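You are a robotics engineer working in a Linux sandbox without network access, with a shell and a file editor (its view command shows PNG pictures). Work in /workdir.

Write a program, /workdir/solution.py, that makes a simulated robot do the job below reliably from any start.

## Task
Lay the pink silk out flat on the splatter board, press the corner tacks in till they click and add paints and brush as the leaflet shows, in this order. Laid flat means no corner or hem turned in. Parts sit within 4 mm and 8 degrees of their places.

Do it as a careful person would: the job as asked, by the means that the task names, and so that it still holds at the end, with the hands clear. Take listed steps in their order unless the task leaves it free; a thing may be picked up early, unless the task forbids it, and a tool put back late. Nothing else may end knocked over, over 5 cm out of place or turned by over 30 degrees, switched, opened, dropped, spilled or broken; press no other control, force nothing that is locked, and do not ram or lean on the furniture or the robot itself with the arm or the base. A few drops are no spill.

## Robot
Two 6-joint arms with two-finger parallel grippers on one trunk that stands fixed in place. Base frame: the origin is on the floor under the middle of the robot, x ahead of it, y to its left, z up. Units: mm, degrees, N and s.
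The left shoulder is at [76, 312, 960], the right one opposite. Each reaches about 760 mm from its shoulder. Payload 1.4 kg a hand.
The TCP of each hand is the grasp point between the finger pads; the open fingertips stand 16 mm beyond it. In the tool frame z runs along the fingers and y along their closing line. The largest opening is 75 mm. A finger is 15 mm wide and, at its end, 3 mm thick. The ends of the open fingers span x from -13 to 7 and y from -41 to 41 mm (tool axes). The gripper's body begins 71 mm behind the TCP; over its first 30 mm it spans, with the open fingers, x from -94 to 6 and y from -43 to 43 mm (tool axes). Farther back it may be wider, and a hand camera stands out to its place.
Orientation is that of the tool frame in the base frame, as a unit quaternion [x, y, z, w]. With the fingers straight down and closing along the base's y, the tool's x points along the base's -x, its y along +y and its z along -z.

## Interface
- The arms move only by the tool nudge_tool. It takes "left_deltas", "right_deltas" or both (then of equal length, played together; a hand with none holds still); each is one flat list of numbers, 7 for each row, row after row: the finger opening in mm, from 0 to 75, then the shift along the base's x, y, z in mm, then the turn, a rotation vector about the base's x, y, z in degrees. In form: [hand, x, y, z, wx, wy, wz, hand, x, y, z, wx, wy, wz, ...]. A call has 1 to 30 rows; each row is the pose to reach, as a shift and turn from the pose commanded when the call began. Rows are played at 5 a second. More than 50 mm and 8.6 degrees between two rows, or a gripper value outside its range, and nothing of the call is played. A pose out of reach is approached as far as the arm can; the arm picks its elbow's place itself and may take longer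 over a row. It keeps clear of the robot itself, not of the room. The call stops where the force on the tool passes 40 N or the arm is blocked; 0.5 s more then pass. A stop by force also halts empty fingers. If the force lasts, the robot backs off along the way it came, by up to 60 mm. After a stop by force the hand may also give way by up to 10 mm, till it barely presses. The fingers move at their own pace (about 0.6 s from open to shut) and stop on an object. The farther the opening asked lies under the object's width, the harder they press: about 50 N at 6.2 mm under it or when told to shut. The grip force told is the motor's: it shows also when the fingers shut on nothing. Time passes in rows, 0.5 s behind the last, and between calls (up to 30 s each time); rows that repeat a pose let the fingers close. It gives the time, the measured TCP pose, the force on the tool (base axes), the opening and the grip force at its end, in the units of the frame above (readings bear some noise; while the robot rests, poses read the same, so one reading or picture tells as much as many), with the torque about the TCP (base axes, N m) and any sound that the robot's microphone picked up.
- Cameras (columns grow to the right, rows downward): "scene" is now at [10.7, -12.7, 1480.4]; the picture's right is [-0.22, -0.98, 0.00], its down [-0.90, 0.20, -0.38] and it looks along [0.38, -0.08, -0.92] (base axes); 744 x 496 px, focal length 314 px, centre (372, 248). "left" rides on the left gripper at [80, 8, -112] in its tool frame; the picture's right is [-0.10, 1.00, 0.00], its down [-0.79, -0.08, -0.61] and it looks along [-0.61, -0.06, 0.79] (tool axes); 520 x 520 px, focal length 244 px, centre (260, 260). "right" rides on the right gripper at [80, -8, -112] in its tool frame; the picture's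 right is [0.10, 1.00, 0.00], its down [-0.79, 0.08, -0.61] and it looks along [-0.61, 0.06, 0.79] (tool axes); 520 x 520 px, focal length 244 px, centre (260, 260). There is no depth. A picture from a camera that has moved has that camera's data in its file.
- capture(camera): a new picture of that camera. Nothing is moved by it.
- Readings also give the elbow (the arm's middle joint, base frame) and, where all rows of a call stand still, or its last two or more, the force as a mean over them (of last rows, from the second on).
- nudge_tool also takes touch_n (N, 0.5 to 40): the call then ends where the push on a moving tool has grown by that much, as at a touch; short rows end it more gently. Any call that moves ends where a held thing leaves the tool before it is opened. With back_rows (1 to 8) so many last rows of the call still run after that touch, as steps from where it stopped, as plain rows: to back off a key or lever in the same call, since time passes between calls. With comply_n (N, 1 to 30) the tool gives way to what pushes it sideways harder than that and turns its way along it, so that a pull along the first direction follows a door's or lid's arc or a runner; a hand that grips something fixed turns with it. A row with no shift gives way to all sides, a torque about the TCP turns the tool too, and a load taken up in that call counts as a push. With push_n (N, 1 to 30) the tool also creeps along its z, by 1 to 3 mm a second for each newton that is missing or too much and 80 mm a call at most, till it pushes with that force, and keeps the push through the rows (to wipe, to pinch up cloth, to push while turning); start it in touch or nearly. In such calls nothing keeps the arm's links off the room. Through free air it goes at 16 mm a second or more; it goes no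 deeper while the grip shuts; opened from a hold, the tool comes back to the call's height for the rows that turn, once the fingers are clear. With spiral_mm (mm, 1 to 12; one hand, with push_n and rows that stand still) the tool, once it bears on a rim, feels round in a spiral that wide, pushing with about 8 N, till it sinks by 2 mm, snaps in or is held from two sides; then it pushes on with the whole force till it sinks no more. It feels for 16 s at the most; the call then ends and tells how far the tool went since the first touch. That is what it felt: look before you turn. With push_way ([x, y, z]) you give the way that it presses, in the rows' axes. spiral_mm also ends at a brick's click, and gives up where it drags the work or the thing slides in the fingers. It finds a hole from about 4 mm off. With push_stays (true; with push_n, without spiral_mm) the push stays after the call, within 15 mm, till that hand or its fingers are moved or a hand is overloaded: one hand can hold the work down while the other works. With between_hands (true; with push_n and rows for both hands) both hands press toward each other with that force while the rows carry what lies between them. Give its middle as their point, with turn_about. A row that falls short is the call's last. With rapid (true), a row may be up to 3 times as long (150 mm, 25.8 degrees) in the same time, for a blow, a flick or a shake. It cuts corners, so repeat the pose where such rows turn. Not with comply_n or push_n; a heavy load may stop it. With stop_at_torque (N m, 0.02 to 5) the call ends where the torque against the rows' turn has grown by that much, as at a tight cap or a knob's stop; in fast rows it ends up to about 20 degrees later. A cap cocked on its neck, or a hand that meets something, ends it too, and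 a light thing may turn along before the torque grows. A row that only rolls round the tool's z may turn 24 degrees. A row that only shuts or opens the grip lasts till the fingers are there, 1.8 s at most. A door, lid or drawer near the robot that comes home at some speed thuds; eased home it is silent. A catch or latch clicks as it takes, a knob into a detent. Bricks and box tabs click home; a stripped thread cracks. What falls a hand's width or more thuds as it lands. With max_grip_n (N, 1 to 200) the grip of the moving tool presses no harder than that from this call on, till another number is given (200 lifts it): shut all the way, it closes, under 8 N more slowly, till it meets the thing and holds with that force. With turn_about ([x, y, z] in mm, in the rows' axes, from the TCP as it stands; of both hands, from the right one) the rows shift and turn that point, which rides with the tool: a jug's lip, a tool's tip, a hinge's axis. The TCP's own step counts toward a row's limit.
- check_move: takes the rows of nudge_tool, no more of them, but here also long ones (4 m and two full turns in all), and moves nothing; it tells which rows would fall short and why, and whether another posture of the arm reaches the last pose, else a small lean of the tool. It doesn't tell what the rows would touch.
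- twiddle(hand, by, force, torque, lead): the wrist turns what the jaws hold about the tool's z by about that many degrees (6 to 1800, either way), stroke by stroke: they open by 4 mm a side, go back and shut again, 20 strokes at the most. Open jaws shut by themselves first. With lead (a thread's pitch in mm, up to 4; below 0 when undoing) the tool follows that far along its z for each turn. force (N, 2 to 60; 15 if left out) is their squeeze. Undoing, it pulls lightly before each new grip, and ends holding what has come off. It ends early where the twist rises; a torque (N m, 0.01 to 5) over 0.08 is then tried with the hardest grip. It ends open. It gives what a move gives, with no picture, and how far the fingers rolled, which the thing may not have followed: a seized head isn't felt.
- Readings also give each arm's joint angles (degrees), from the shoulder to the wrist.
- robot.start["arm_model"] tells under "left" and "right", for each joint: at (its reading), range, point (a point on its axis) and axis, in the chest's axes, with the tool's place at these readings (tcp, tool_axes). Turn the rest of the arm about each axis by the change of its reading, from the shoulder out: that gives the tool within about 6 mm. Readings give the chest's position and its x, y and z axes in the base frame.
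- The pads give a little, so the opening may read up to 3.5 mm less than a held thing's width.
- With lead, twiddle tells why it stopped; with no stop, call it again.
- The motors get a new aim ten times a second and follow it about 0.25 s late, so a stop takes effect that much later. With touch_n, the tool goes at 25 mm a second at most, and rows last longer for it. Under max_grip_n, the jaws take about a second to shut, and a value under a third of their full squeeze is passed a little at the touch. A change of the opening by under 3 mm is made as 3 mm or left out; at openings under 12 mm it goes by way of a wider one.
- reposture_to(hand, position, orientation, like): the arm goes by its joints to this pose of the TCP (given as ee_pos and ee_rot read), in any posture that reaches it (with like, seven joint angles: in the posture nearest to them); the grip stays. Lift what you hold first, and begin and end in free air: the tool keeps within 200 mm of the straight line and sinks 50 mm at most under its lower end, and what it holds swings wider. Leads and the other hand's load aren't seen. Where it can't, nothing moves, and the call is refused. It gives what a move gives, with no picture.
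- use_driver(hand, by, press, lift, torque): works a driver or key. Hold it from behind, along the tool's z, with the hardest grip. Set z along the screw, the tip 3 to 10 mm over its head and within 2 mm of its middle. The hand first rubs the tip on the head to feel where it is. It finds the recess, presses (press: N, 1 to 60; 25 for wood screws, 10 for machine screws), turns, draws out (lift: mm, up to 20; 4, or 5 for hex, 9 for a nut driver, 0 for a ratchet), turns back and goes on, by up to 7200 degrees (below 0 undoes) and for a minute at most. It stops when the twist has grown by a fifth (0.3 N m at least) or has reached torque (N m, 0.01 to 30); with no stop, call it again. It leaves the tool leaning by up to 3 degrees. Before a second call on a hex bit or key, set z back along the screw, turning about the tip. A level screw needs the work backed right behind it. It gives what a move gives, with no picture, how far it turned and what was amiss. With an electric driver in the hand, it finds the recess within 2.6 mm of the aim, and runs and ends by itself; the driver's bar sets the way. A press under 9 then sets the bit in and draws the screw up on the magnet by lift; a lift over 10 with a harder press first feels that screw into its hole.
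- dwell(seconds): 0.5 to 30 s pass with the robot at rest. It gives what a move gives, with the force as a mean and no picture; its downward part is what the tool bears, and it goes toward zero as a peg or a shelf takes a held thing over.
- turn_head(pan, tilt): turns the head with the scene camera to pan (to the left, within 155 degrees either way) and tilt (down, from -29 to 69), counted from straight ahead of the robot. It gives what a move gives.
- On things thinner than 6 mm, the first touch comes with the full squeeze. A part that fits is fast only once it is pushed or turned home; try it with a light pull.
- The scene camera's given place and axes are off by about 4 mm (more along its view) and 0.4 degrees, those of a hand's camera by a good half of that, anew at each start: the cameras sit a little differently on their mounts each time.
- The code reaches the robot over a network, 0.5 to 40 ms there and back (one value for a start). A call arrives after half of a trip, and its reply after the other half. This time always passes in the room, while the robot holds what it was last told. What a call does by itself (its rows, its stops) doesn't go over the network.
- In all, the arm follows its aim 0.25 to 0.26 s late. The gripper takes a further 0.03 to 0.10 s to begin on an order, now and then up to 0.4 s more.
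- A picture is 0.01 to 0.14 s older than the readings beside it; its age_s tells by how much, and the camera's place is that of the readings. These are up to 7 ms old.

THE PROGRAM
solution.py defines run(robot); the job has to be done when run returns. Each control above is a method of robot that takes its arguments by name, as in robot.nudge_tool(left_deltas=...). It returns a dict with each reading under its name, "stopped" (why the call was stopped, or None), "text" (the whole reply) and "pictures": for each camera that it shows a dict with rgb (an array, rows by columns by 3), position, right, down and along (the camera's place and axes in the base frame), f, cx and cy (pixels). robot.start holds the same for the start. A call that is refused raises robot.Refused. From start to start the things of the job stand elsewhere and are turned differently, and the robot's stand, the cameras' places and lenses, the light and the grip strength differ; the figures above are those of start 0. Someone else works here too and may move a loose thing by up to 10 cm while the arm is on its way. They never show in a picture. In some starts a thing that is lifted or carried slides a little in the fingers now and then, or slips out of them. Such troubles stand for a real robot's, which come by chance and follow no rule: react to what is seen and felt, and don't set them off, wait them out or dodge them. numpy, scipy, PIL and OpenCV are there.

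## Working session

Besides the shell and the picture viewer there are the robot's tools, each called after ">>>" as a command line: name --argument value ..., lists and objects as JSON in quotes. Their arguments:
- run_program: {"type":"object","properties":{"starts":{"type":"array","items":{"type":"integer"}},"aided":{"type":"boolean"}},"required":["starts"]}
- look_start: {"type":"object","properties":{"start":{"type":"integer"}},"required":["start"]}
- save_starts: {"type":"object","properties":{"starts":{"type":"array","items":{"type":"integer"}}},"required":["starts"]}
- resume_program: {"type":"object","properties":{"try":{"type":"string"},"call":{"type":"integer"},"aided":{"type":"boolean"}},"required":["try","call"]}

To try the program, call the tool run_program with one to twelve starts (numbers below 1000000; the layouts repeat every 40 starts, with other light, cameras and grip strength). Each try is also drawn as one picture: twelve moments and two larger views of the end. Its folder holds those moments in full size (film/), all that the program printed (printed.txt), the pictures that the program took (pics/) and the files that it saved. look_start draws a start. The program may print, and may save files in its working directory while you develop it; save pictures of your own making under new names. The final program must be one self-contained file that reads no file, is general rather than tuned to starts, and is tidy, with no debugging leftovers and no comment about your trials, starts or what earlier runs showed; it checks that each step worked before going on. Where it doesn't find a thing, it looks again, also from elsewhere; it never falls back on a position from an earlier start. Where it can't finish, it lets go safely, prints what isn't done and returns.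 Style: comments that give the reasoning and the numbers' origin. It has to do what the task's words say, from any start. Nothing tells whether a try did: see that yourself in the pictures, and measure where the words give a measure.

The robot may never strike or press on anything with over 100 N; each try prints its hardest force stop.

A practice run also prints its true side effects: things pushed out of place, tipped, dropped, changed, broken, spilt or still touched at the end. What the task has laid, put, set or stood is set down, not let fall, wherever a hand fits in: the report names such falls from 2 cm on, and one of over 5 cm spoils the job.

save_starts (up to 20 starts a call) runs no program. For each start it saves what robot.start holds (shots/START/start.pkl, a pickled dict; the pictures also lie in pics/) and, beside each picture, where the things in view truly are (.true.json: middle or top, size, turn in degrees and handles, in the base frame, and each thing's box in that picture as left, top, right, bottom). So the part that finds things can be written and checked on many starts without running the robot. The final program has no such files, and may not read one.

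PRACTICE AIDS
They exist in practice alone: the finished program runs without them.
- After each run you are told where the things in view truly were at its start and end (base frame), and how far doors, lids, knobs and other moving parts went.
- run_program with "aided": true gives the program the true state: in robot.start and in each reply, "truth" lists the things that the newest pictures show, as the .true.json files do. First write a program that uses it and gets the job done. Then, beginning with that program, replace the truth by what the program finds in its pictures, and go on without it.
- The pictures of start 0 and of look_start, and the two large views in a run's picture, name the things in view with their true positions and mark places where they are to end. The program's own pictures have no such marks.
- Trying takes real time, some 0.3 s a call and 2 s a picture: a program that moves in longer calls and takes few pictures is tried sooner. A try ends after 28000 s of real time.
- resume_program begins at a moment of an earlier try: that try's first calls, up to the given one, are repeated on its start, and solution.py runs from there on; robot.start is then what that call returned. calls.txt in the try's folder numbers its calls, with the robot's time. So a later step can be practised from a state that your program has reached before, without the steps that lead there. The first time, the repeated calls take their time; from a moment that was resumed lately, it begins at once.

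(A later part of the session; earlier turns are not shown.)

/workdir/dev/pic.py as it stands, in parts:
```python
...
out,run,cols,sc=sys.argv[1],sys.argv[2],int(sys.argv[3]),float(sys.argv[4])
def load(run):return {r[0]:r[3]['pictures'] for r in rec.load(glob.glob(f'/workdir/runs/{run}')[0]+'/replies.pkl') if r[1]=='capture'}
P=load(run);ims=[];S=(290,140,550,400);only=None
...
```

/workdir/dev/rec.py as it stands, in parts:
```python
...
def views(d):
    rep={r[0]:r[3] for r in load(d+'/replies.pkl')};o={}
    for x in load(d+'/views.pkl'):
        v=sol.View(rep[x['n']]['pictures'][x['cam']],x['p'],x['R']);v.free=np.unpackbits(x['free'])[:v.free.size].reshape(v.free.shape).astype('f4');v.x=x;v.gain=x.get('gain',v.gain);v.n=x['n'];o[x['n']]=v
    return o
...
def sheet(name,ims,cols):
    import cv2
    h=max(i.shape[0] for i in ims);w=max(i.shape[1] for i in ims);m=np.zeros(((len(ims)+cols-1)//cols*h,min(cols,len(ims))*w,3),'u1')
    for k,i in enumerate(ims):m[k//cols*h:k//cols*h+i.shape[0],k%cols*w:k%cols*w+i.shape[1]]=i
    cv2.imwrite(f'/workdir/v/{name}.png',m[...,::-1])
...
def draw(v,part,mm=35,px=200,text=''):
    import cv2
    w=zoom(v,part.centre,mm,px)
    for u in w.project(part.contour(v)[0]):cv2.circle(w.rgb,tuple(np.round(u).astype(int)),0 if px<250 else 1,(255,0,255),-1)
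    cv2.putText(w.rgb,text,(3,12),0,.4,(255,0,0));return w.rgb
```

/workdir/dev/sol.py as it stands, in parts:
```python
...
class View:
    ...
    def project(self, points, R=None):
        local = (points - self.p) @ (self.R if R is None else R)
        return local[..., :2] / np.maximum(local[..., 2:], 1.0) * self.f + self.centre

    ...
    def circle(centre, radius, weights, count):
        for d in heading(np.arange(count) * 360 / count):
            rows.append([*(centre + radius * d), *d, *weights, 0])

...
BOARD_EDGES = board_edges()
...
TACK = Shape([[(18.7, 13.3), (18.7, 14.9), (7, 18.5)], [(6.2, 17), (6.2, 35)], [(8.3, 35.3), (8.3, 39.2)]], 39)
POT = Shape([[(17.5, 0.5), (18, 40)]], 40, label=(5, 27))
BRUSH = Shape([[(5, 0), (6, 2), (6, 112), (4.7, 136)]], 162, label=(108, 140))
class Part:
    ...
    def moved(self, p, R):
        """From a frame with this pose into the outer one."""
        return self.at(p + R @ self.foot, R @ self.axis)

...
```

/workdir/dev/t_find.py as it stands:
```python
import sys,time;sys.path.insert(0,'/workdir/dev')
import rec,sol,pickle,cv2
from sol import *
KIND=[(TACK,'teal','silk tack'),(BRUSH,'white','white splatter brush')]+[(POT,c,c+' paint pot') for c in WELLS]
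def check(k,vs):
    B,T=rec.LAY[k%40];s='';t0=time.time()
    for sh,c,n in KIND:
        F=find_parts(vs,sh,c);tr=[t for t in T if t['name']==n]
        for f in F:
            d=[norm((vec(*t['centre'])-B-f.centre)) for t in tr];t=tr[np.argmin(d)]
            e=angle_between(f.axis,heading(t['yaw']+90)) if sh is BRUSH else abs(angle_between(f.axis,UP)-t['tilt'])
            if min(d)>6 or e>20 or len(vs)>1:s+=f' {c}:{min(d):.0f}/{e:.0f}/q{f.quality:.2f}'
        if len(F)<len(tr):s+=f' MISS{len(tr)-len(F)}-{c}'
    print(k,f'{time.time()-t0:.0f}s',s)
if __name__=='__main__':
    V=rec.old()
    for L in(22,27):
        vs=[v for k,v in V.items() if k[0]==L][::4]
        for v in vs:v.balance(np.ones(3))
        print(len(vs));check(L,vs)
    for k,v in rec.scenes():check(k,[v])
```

```bash
cd /workdir; dev/o 015 200 | head -150
```

```text
== 015_start1
[29 44s] found <tack [172. 457.9 -1.8] tilt 0@6 q0.93 err [1. -0.1 -0.8] t0>
[29 44s] found <tack [0.8 372.2 -0.3] tilt 0@-142 q0.91 err [-0.2 -0.8 0.7] t0>
[29 44s] found <tack [-161.2 458.4 0.3] tilt 1@88 q0.89 err [-0.2 -1.6 1.3] t0>
[29 44s] found <tack [-162. 281.6 4.7] tilt 6@-84 q0.85 err [-0. -0.4 0.7] t5>
[29 44s] found <brush [-21.2 473.6 -6.5] tilt 90@-4 q0.95 err [2.8 -1.4 -0.5] t90>
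[29 44s] found <yellow pot [99.2 355.7 -0.3] tilt 0@-73 q0.82 err [0.2 -1.3 -0.3] t0>
[29 44s] found <black pot [29.3 306.1 -1.3] tilt 1@130 q0.72 err [0.3 -0.9 -1.3] t0>
[29 44s] found <blue pot [165.4 357.9 -1.3] tilt 0@180 q0.86 err [1.4 -1.1 -1.3] t0>
[29 44s] found <red pot [94.2 285.4 -0.4] tilt 0@94 q0.66 err [0.2 -1.6 -0.4] t0>
[29 44s] 9.99 left 40.0 True
[32 50s] before pick <tack [172.1 457.8 -0.1] tilt 2@-176 q0.90 err [1.1 -0.2 0.9] t0> [0.7 -0.1 1.7]
[37 53s] before pick <tack [171.5 458. -0.4] tilt 2@168 q0.84 err [0.5 -0. 0.6] t0> [-0.7 0.1 -0.3]
[41 56s] at pick [-0.5 0.6 -0.2] [-1.8 0.1 -0.4]
[42 57s] gripped 15.6 [-0.3 -0.3 0.2] <tack [171.5 458. -0.4] tilt 2@168 q0.93 err [0.5 -0. -0.4] t2>
[45 59s] held <tack [173. 458. 47.9] tilt 4@15 q0.82 err [2. 0. -3.1] t1> moved [0.3 -0.7 -2.7] 5.82 15.6
[48 63s] held <tack [129.1 90.4 55.9] tilt 2@109 q0.78 err [2.1 -0.6 -2.1] t5> moved [0.6 -0.8 0.3] 2.06 15.6
[50 65s] held <tack [131.5 95.3 36. ] tilt 3@151 q0.76 err [0.5 0.3 -1. ] t4> moved [-1.2 0.5 1.3] 2.15 15.4
[52 66s] held <tack [130.6 94.7 19.8] tilt 4@-34 q0.78 err [1.6 -0.3 -2.2] t2> moved [0.5 0.2 -1.6] 3.77 15.4
[56 69s] down [-0.1 0.1 2.8] [0.4 0.7 0.9] <tack [131. 95.1 15.3] tilt 0@-169 q0.00 err [2. -0.9 -1.7] t5>
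[57 70s] 3 [-0.6 0.1 -1. ] [-2.9 2.1 1.3] <tack [130.2 95.2 11.4] tilt 1@-16 q0.00 err [1.2 -0.8 -2.6] t6>
[58 71s] 6 [1.1 0.6 -5.8] [2. -1.6 4.2] <tack [132.3 95.6 6.8] tilt 0@174 q0.00 err [2.3 0.6 -3.2] t4>
[59 73s] 10 [0.9 0.4 -8.2] [1.3 -0.2 8.5] <tack [131.9 95.5 4.3] tilt 0@-48 q0.00 err [0.9 0.5 -4.7] t3>
[60 74s] 14 [0.6 1. -10. ] [-0. -0.8 12.6] <tack [131.8 96.1 2.5] tilt 0@-142 q0.00 err [0.8 1.1 -5.5] t2>
 [61] None heard: snap
[61 75s] 18 [0.2 1.8 -13. ] [-3.4 0.6 18. ] <tack [131.2 97.1 -0.5] tilt 1@-85 q0.00 err [0.2 2.1 -8.5] t0>
[62 76s] 22 [-1.3 3.8 -16.8] [-5.7 1.5 25.3] <tack [129.8 99.2 -4.3] tilt 1@-102 q0.00 err [-1.2 4.2 -12.3] t0>
[63 77s] 26 [-3. 6. -23.1] [-5.6 2.4 27.4] <tack [127.8 101.8 -10.7] tilt 2@-71 q0.00 err [-3.2 6.8 -18.7] t0>
[64 77s] t):
 File "solution.py", line 16, in run
 arm.push=0*UP;arm.follow(np.tile(arm.joints(arm.pose()[0]+UP*F*.1,R),(4,1)));log('eased',arm.pose()[0]-p,arm.force)
 ~~~~~~~~~~^^^^^^^^^^^^^^^^^^^^^^^^^^^^^^^^^^^^^^^^^^^^^^^^^^^^
 File "/workdir/dev/sol.py", line 974, in follow
 return self.link.play({self: path}, **options)
 ~~~~~~~~~~~~~~^^^^^^^^^^^^^^^^^^^^^^^^^
 File "/workdir/dev/sol.py", line 769, in play
 reply = self.call("nudge_tool", **orders, **options)
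 File "/workdir/dev/sol.py", line 759, in call
 raise Trouble(f"{name} was refused: {refusal}") from refusal
sol.Trouble: nudge_tool was refused: row 1 steps farther than a row can; nothing moved

== 015_start20
[29 43s] found <tack [42.4 345.5 -0.1] tilt 1@176 q0.98 err [0.4 -0.5 0.9] t0>
[29 43s] found <tack [-6. 267. -3.5] tilt 35@98 q0.97 err [0. -0. 0.5] t35>
[29 43s] found <tack [-78.5 253. -3.3] tilt 41@92 q0.98 err [0.5 -0. -0.3] t41>
[29 43s] found <tack [-33.4 496.6 -1.4] tilt 1@-158 q0.96 err [0.6 -0.4 -0.4] t0>
[29 43s] found <brush [106. 477.5 -5.3] tilt 90@-3 q0.99 err [1. -0.5 0.7] t90>
[29 43s] found <yellow pot [87.5 265.3 -0.6] tilt 0@135 q0.89 err [0.5 -0.7 -0.6] t0>
[29 43s] found <black pot [-135.8 445.7 -1.2] tilt 1@-102 q0.70 err [0.2 -0.3 -1.2] t0>
[29 43s] found <blue pot [-179.1 247.6 -0.7] tilt 0@115 q0.68 err [-0.1 -0.4 -0.7] t0>
[29 43s] found <red pot [202.3 373.9 -3. ] tilt 0@-145 q0.93 err [4.3 -0.1 -3. ] t0>
[29 43s] 10.11 left 40.0 True
[33 49s] before pick <tack [41.7 345.9 0. ] tilt 2@176 q0.90 err [-0.3 -0.1 1. ] t0> [-0.4 0.4 0.1]
[37 51s] before pick <tack [41.7 345.9 0.1] tilt 2@169 q0.72 err [-0.3 -0.1 1.1] t0> [0.1 -0.1 0.1]
[40 54s] at pick [-0.3 -0. -0. ] [-0.5 0.3 -1.2]
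[41 55s] gripped 15.8 [-1.3 0.5 -0.3] <tack [41.7 345.9 0.1] tilt 2@169 q0.98 err [-0.3 -0.1 0.1] t0>
[44 57s] held <tack [47.9 347.5 50.5] tilt 3@-53 q0.79 err [3.9 0.5 -2.5] t1> moved [3. 1.9 -2.6] 5.13 15.8
[47 61s] held <tack [128.4 89.3 56.4] tilt 3@76 q0.68 err [5.4 -2.7 -3.6] t3> moved [1. -2.6 -0.5] 3.04 15.8
[49 62s] held <tack [133.6 95.4 29.8] tilt 0@173 q0.63 err [6.6 -2.6 -4.2] t3> moved [1.5 -0.6 -0.9] 0.09 15.8
[51 63s] held <tack [130.4 94.9 22.2] tilt 3@97 q0.75 err [6.4 -3.1 -2.8] t2> moved [-0.4 -1.4 0.7] 3.18 15.8
[53 66s] down [-0.3 -0.8 2.5] [-1.2 1.1 1.8] <tack [130.7 94.4 15. ] tilt 0@-80 q0.00 err [5.7 -2.6 -4. ] t4>
[54 67s] 3 [-0.4 -0.8 2.6] [2.2 -1.1 4.4] <tack [130.6 94.3 15.1] tilt 0@-84 q0.00 err [5.6 -2.7 -3.9] t4>
[55 68s] 6 [-1.2 -0.2 0.8] [0. -0.2 7.4] <tack [129.8 94.9 13.3] tilt 0@-99 q0.00 err [4.8 -2.1 -5.7] t4>
[56 69s] 10 [-1.6 -0.3 -0.3] [-1.5 -1.3 13.9] <tack [129.3 94.9 12.2] tilt 0@-55 q0.00 err [4.3 -2.1 -6.8] t4>
[57 70s] 14 [-1.6 0.4 -1.6] [-4.1 -0. 18.3] <tack [129.1 95.6 10.8] tilt 1@-49 q0.00 err [4.1 -1.4 -8.2] t4>
[58 71s] 18 [-3.3 1.3 -3.3] [-1.5 0.7 18.2] <tack [127.4 96.7 9. ] tilt 1@-44 q0.00 err [2.4 -0.3 -10. ] t4>
[59 72s] 22 [-5. 3.3 -7.5] [-5.2 1.1 26.1] <tack [125.5 99. 4.6] tilt 2@-50 q0.00 err [0.5 2. -14.4] t5>
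[60 73s] 26 [-6.5 4.5 -14. ] [-5.7 1.2 31.6] <tack [123.8 100.5 -2. ] tilt 2@-49 q0.00 err [-1.2 3.5 -21. ] t5>
[61 73s] t):
 File "solution.py", line 16, in run
 arm.push=0*UP;arm.follow(np.tile(arm.joints(arm.pose()[0]+UP*F*.1,R),(4,1)));log('eased',arm.pose()[0]-p,arm.force)
 ~~~~~~~~~~^^^^^^^^^^^^^^^^^^^^^^^^^^^^^^^^^^^^^^^^^^^^^^^^^^^^
 File "/workdir/dev/sol.py", line 974, in follow
 return self.link.play({self: path}, **options)
 ~~~~~~~~~~~~~~^^^^^^^^^^^^^^^^^^^^^^^^^
 File "/workdir/dev/sol.py", line 769, in play
 reply = self.call("nudge_tool", **orders, **options)
 File "/workdir/dev/sol.py", line 759, in call
 raise Trouble(f"{name} was refused: {refusal}") from refusal
sol.Trouble: nudge_tool was refused: row 1 steps farther than a row can; nothing moved

== 015_start8
[29 44s] found <tack [-46. 253.2 -2.4] tilt 40@90 q0.90 err [0. 0.2 0.6] t41>
[29 44s] found <tack [7.7 396.2 0.9] tilt 2@-152 q0.88 err [-0.3 -0.8 1.9] t0>
[29 44s] found <tack [84.1 517.1 -2.1] tilt 1@115 q0.87 err [2.1 0.1 -1.1] t0>
[29 44s] found <tack [-171.6 405.1 -4.5] tilt 35@174 q0.88 err [1.4 0.1 -0.5] t36>
[29 44s] found <brush [5.9 457.2 -4.6] tilt 90@1 q0.92 err [2.9 -0.8 1.4] t90>
[29 44s] found <yellow pot [159.2 259.6 -0.8] tilt 1@172 q0.86 err [1.2 -0.4 -0.8] t0>
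[29 44s] found <black pot [30.3 323.1 -0.9] tilt 1@145 q0.70 err [0.3 0.1 -0.9] t0>
[29 44s] found <blue pot [105.7 388.5 -1. ] tilt 1@-90 q0.84 err [1.7 -0.5 -1. ] t0>
[29 44s] found <red pot [-156.7 466.1 -1.7] tilt 1@-85 q0.84 err [1.3 0.1 -1.7] t0>
[29 44s] 9.39 left 20.0 True
[32 50s] before pick <tack [82.1 516.8 0.1] tilt 1@174 q0.98 err [0.1 -0.2 1.1] t0> [-1.8 -0.1 2.2]
[37 53s] before pick <tack [83. 517.2 0.9] tilt 1@-165 q0.95 err [1. 0.2 1.9] t0> [0.9 0.5 0.8]
[38 54s] at pick [0.7 0.7 0.2] [-1.6 -1.5 0.6]
[39 55s] gripped 15.4 [1.1 0.6 0.2] <tack [83. 517.2 0.9] tilt 1@-165 q0.87 err [1. 0.2 0.9] t1>
[42 57s] held <tack [83.1 516.9 51.4] tilt 2@-104 q0.86 err [1.1 -0.1 0.4] t1> moved [0.4 1. -0.4] 1.95 15.4
[45 62s] held <tack [129.3 94.9 55.4] tilt 1@92 q0.87 err [-0.7 -0.1 0.4] t2> moved [-0.1 -0. 0.1] 0.97 15.4
[47 63s] held <tack [129.9 96.6 30.1] tilt 1@-146 q0.83 err [-0.1 -0.4 0.1] t2> moved [0.5 -0.1 -0.3] 1.0 15.4
[49 64s] held <tack [129.9 96.1 22.3] tilt 2@-16 q0.78 err [-1.1 1.1 1.3] t3> moved [-1.3 0.8 1. ] 2.0 15.4
[54 68s] down [0.6 0.9 1.1] [-0.8 -0.1 0.6] <tack [131.5 95.9 13.6] tilt 0@4 q0.00 err [-0.5 0.9 0.6] t1>
[55 70s] 3 [-0.1 1.2 -2.2] [-0.2 0.9 0.6] <tack [130.9 96.2 10.3] tilt 0@-2 q0.00 err [-0.1 1.2 1.3] t1>
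[56 71s] 6 [0. 0.7 -4. ] [0. 0. 7.8] <tack [131. 95.7 8.5] tilt 0@-53 q0.00 err [-0. 0.7 -0.5] t1>
[57 72s] 10 [-0.8 -0. -5.7] [1.8 -0.5 13. ] <tack [130.1 95. 6.8] tilt 0@-10 q0.00 err [-0.9 0. -2.2] t1>
[58 73s] 14 [-1.3 0.5 -6.9] [0.7 -0.5 11.1] <tack [129.6 95.6 5.6] tilt 0@-25 q0.00 err [-1.4 0.6 -3.4] t1>
 [59] None heard: snap
[59 74s] 18 [-2.1 0.8 -9.4] [-0.6 -0.8 17.8] <tack [128.7 95.9 3.1] tilt 1@-23 q0.00 err [-2.3 0.9 -4.9] t0>
[60 75s] 22 [-4. 1.8 -12.5] [0.4 -0.4 23.5] <tack [126.6 97. -0. ] tilt 1@-25 q0.00 err [-4.4 2. -8. ] t0>
[61 76s] 26 [-6.4 2.8 -18. ] [-2.4 0.8 26.8] <tack [124. 98. -5.5] tilt 2@-22 q0.00 err [-7. 3. -13.5] t0>
[62 78s] eased [-1.3 0.2 -4.6] [-3.5 1.1 -0.4]
[66 81s] released <tack [129.5 96.1 9.8] tilt 1@162 q0.98 err [-1.5 1.1 1.8] t0>
[66 81s] 10.69 left 5.0 True
[70 86s] before pick <tack [7.5 396.5 0.9] tilt 1@-169 q0.89 err [-0.5 -0.5 1.9] t0> [-0.2 0.1 0. ]
[72 86s] before pick <tack [7.9 396.7 0.5] tilt 2@-170 q0.95 err [-0.1 -0.3 1.5] t0> [0.5 0.2 -0.4]
[74 88s] at pick [0.6 0.4 0.2] [0.6 0.5 -1.2]
[75 89s] gripped 15.4 [1.1 0.7 1.3] <tack [7.9 396.7 0.5] tilt 2@-170 q0.88 err [-0.1 -0.3 0.5] t0>
[78 91s] held <tack [7.5 396.4 51.2] tilt 2@-144 q0.98 err [-0.5 -0.6 1.2] t1> moved [-0.6 0.4 0.4] 0.51 15.4
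[81 96s] held <tack [-128.9 96.3 51.8] tilt 1@-167 q0.89 err [0.1 0.3 0.8] t2> moved [0.2 -0.3 -0.1] 1.15 15.4
[83 97s] held <tack [-132.4 96.1 30.5] tilt 1@8 q0.85 err [-0.4 0.1 0.5] t3> moved [0. -0.4 -0.3] 0.51 15.4
[85 98s] held <tack [-130.7 94.2 24.6] tilt 1@88 q0.91 err [0.3 0.2 0.6] t2> moved [-0. -0.3 0. ] 0.6 15.4
[88 101s] down [-0.1 -0.3 1.1] [0.1 1. 1.3] <tack [-131.1 94.7 13.6] tilt 0@175 q0.00 err [-0.1 -0.3 0.6] t2>
[89 102s] 3 [0.2 0.5 -2.8] [-0.1 -0.9 3.5] <tack [-130.8 95.5 9.7] tilt 0@-43 q0.00 err [0.2 0.5 0.7] t3>
[90 103s] 6 [0. 0.3 -3.9] [0.2 -0.2 7.4] <tack [-131. 95.3 8.6] tilt 0@-13 q0.00 err [-0. 0.3 -0.4] t2>
[91 104s] 10 [-0.8 -0.1 -4.8] [0.2 0.2 12.1] <tack [-131.8 95. 7.7] tilt 0@-110 q0.00 err [-0.8 -0. -1.3] t2>
 [92] None heard: snap
[92 105s] 14 [-1. 0.4 -6.1] [-1. -0.5 14.6] <tack [-132.1 95.5 6.4] tilt 0@-45 q0.00 err [-1.1 0.5 -1.6] t2>
[93 106s] 18 [-1.4 0.8 -6.5] [-0.1 -1.5 18.7] <tack [-132.5 96. 6. ] tilt 0@-45 q0.00 err [-1.5 1. -2. ] t0>
[94 108s] 22 [-1.5 1.1 -6.9] [0.2 -0.4 22.9] <tack [-132.6 96.3 5.6] tilt 0@-52 q0.00 err [-1.6 1.3 -2.4] t0>
[95 109s] 26 [-3.1 2.8 -8.4] [-0.8 -1.9 25.8] <tack [-134.4 98.1 4.1] tilt 1@-40 q0.00 err [-3.4 3.1 -3.9] t0>
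[96 110s] eased [-1. 1.1 -4.4] [2. -1.1 0.5]
[100 113s] released <tack [-131.1 96.1 9.4] tilt 1@99 q0.85 err [-0.1 1.1 1.4] t0>
[100 113s] 14.25 left -30.0 True
[103 120s] before pick <red pot [-157.3 465.9 -0.6] tilt 1@-95 q1.00 err [0.7 -0.1 -0.6] t0> [-0.6 -0.2 1.1]
[108 123s] before pick <red pot [-156.4 465.8 -0.3] tilt 1@-95 q1.00 err [1.6 -0.2 -0.3] t0> [0.9 -0. 0.3]
[111 126s] at pick [0.6 -0.1 -0.4] [0.9 1.4 -0.6]
[112 128s] gripped 35.0 [0.2 0.1 -0.4] <red pot [-156.4 465.8 -0.3] tilt 1@-95 q0.84 err [0.6 -0.2 -0.3] t0>
[115 130s] held <red pot [-154.9 466. 50.1] tilt 2@8 q1.00 err [0.1 -1. -0.9] t0> moved [-0.5 -0.6 0.1] 1.7 35.0
[121 138s] held <red pot [55.4 195.8 56.6] tilt 3@123 q0.63 err [1.4 -0.2 -0.4] t1> moved [1.3 -1.6 0.6] 3.0 35.0
[123 139s] held <red pot [55.1 196.2 37.5] tilt 19@14 q0.87 err [0.1 -2.8 5.5] t4> moved [-7.1 -3.7 7.2] 18.51 35.0
[125 141s] held <red pot [48.6 194.8 32.5] tilt 5@44 q0.68 err [-8.4 -6.2 13.5] t17> moved [-8. -4.6 8.7] 4.97 35.0
[130 146s] down [0.9 -2.9 21.3] [-11.3 -1. 32. ] <red pot [55.8 195.2 31.4] tilt 2@-41 q0.00 err [-8.2 -4.8 8.4] t21>
 [131] stopped in row 1 (left hand): the arm was blocked (hand on something outside); the commanded pose is now the measured one stops so far: 1|stopped in row 1 (left hand): the arm was blocked (hand
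[132 147s] rm.move(p + 25 * away(R), R, step=10)
 ~~~~~~~~^^^^^^^^^^^^^^^^^^^^^^^^^^^^^^
 File "/workdir/dev/sol.py", line 977, in move
 return self.follow(self.line(p, R, step), **options)
 ~~~~~~~~~~~^^^^^^^^^^^^^^^^^^^^^^^^^^^^^^^^^^
 File "/workdir/dev/sol.py", line 974, in follow
 return self.link.play({self: path}, **options)
 ~~~~~~~~~~~~~~^^^^^^^^^^^^^^^^^^^^^^^^^
```

```bash
cd /workdir
cat > dev/held.py <<'E'
#!/usr/bin/env python3
"""held.py run n n ... [run=..]: hand view upright + zoom on the held part with its fitted outline"""
import sys,glob;sys.path.insert(0,'/workdir/dev')
import rec,sol,cv2
from sol import *
ims=[]
for a in ['run='+sys.argv[1]]+sys.argv[2:]:
    if a.startswith('run='):V=rec.views(glob.glob('/workdir/runs/'+a[4:])[0]);continue
    n,*c=a.split(':');v=V[int(n)];x=v.x;im=v.rgb.copy()
    for u in v.project(BOARD_EDGES[:,:3]):cv2.circle(im,tuple(np.round(np.clip(u,-9,999)).astype(int)),0,(255,0,255),-1)
    im=np.ascontiguousarray(im[::-1,::-1][120:]);cv2.putText(im,f"{n} {x['board']} {x['local']}",(3,12),0,.45,(255,0,0));
    if x.get('held'):
        c=c[0] if c else 'teal';g=Part({'teal':TACK,'white':BRUSH}.get(c,POT),c,*x['held']).moved(*x['tcp']);v.rgb=np.uint8(v.rgb*(0.6+0.4*v.free[...,None])+30*(1-v.free[...,None]));im=np.hstack([im,rec.draw(v,g,100 if c=='white' else 40,400)])
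    ims.append(im)
rec.sheet('b',ims,2)
E
chmod +x dev/held.py; dev/held.py 015_start20 44 47 51 run=015_start1 45 run=015_start8 115:red 123:red
```

```text
(no output)
```

View /workdir/v/b.png

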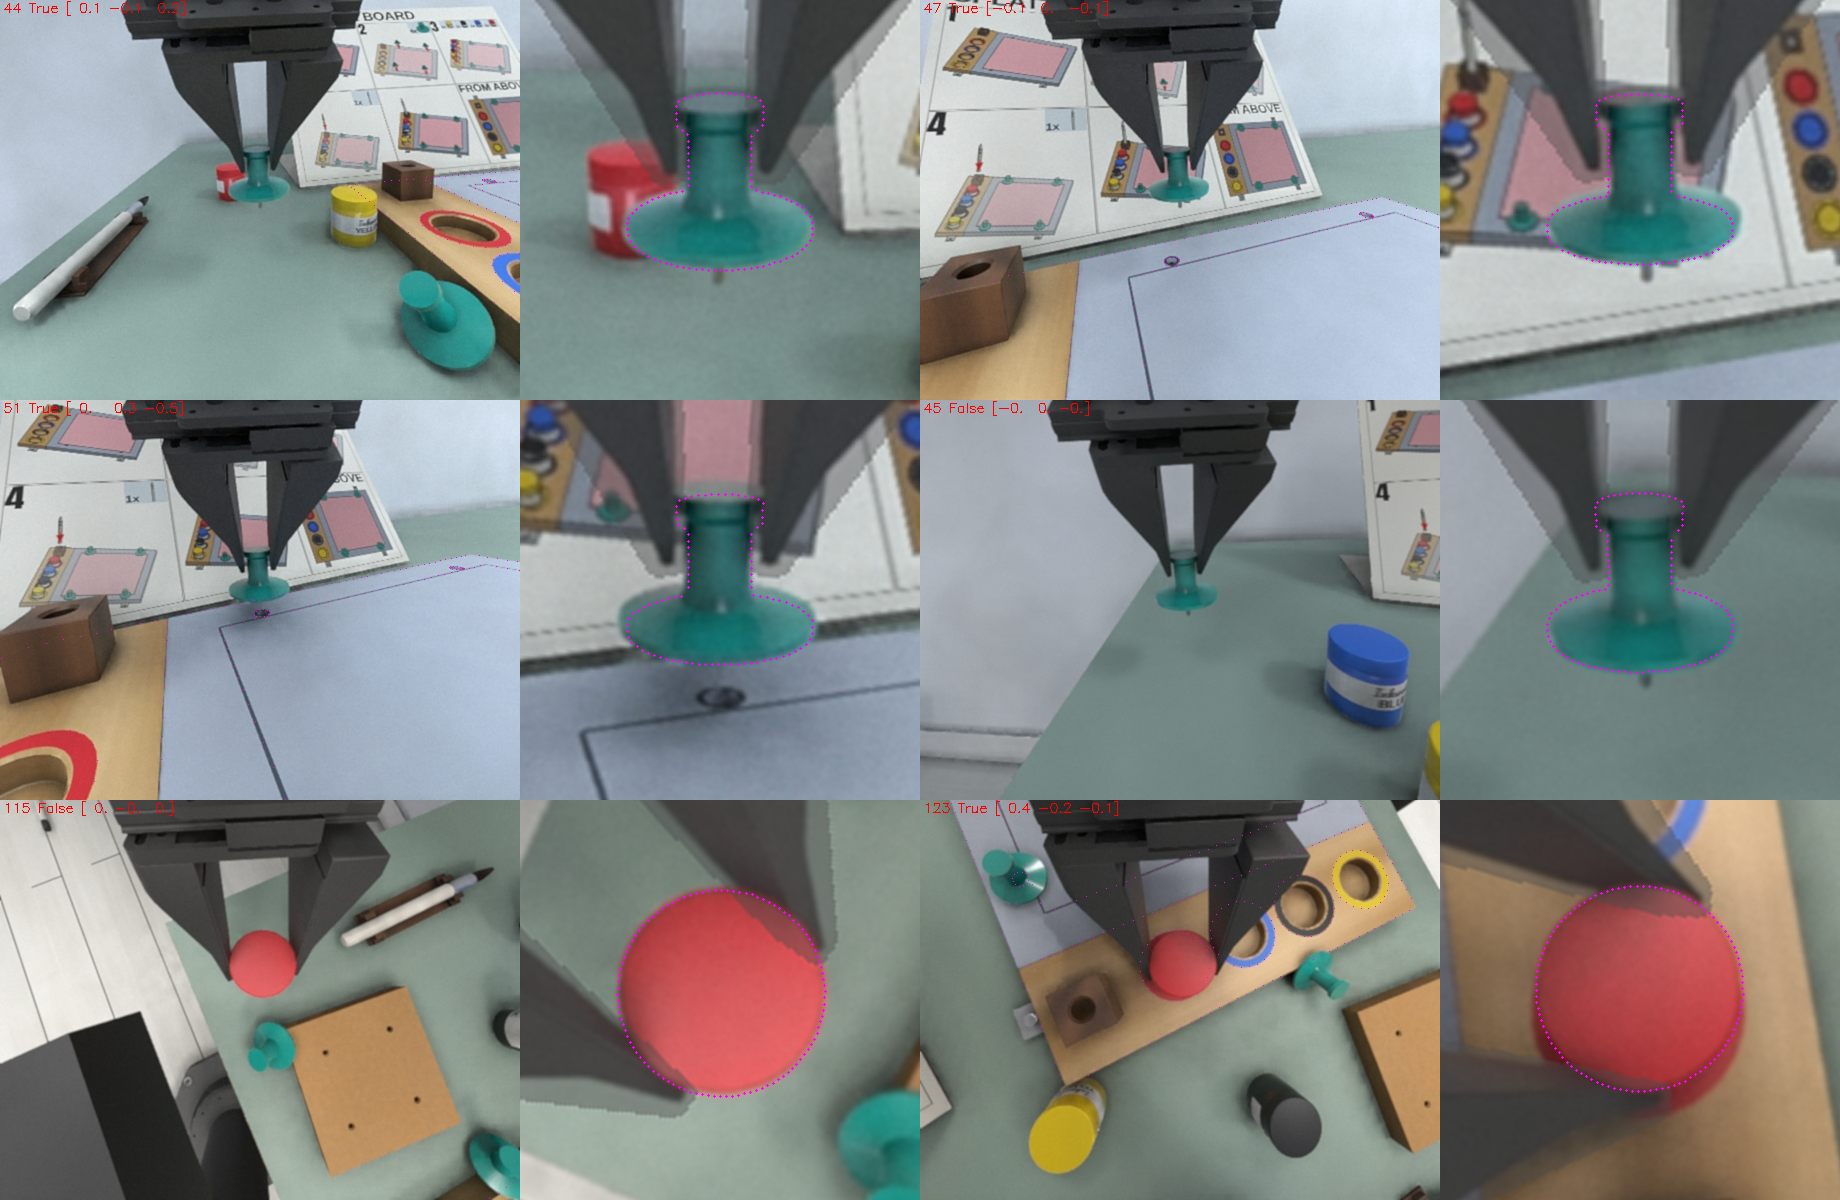

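```bash
cd /workdir; c=220,250,300,340; dev/pic.py a 015_start20 4 4 44:$c 47:$c 49:$c 51:$c run=015_start1 45:$c 48:$c 50:$c 52:$c
```

```text
(no output)
```

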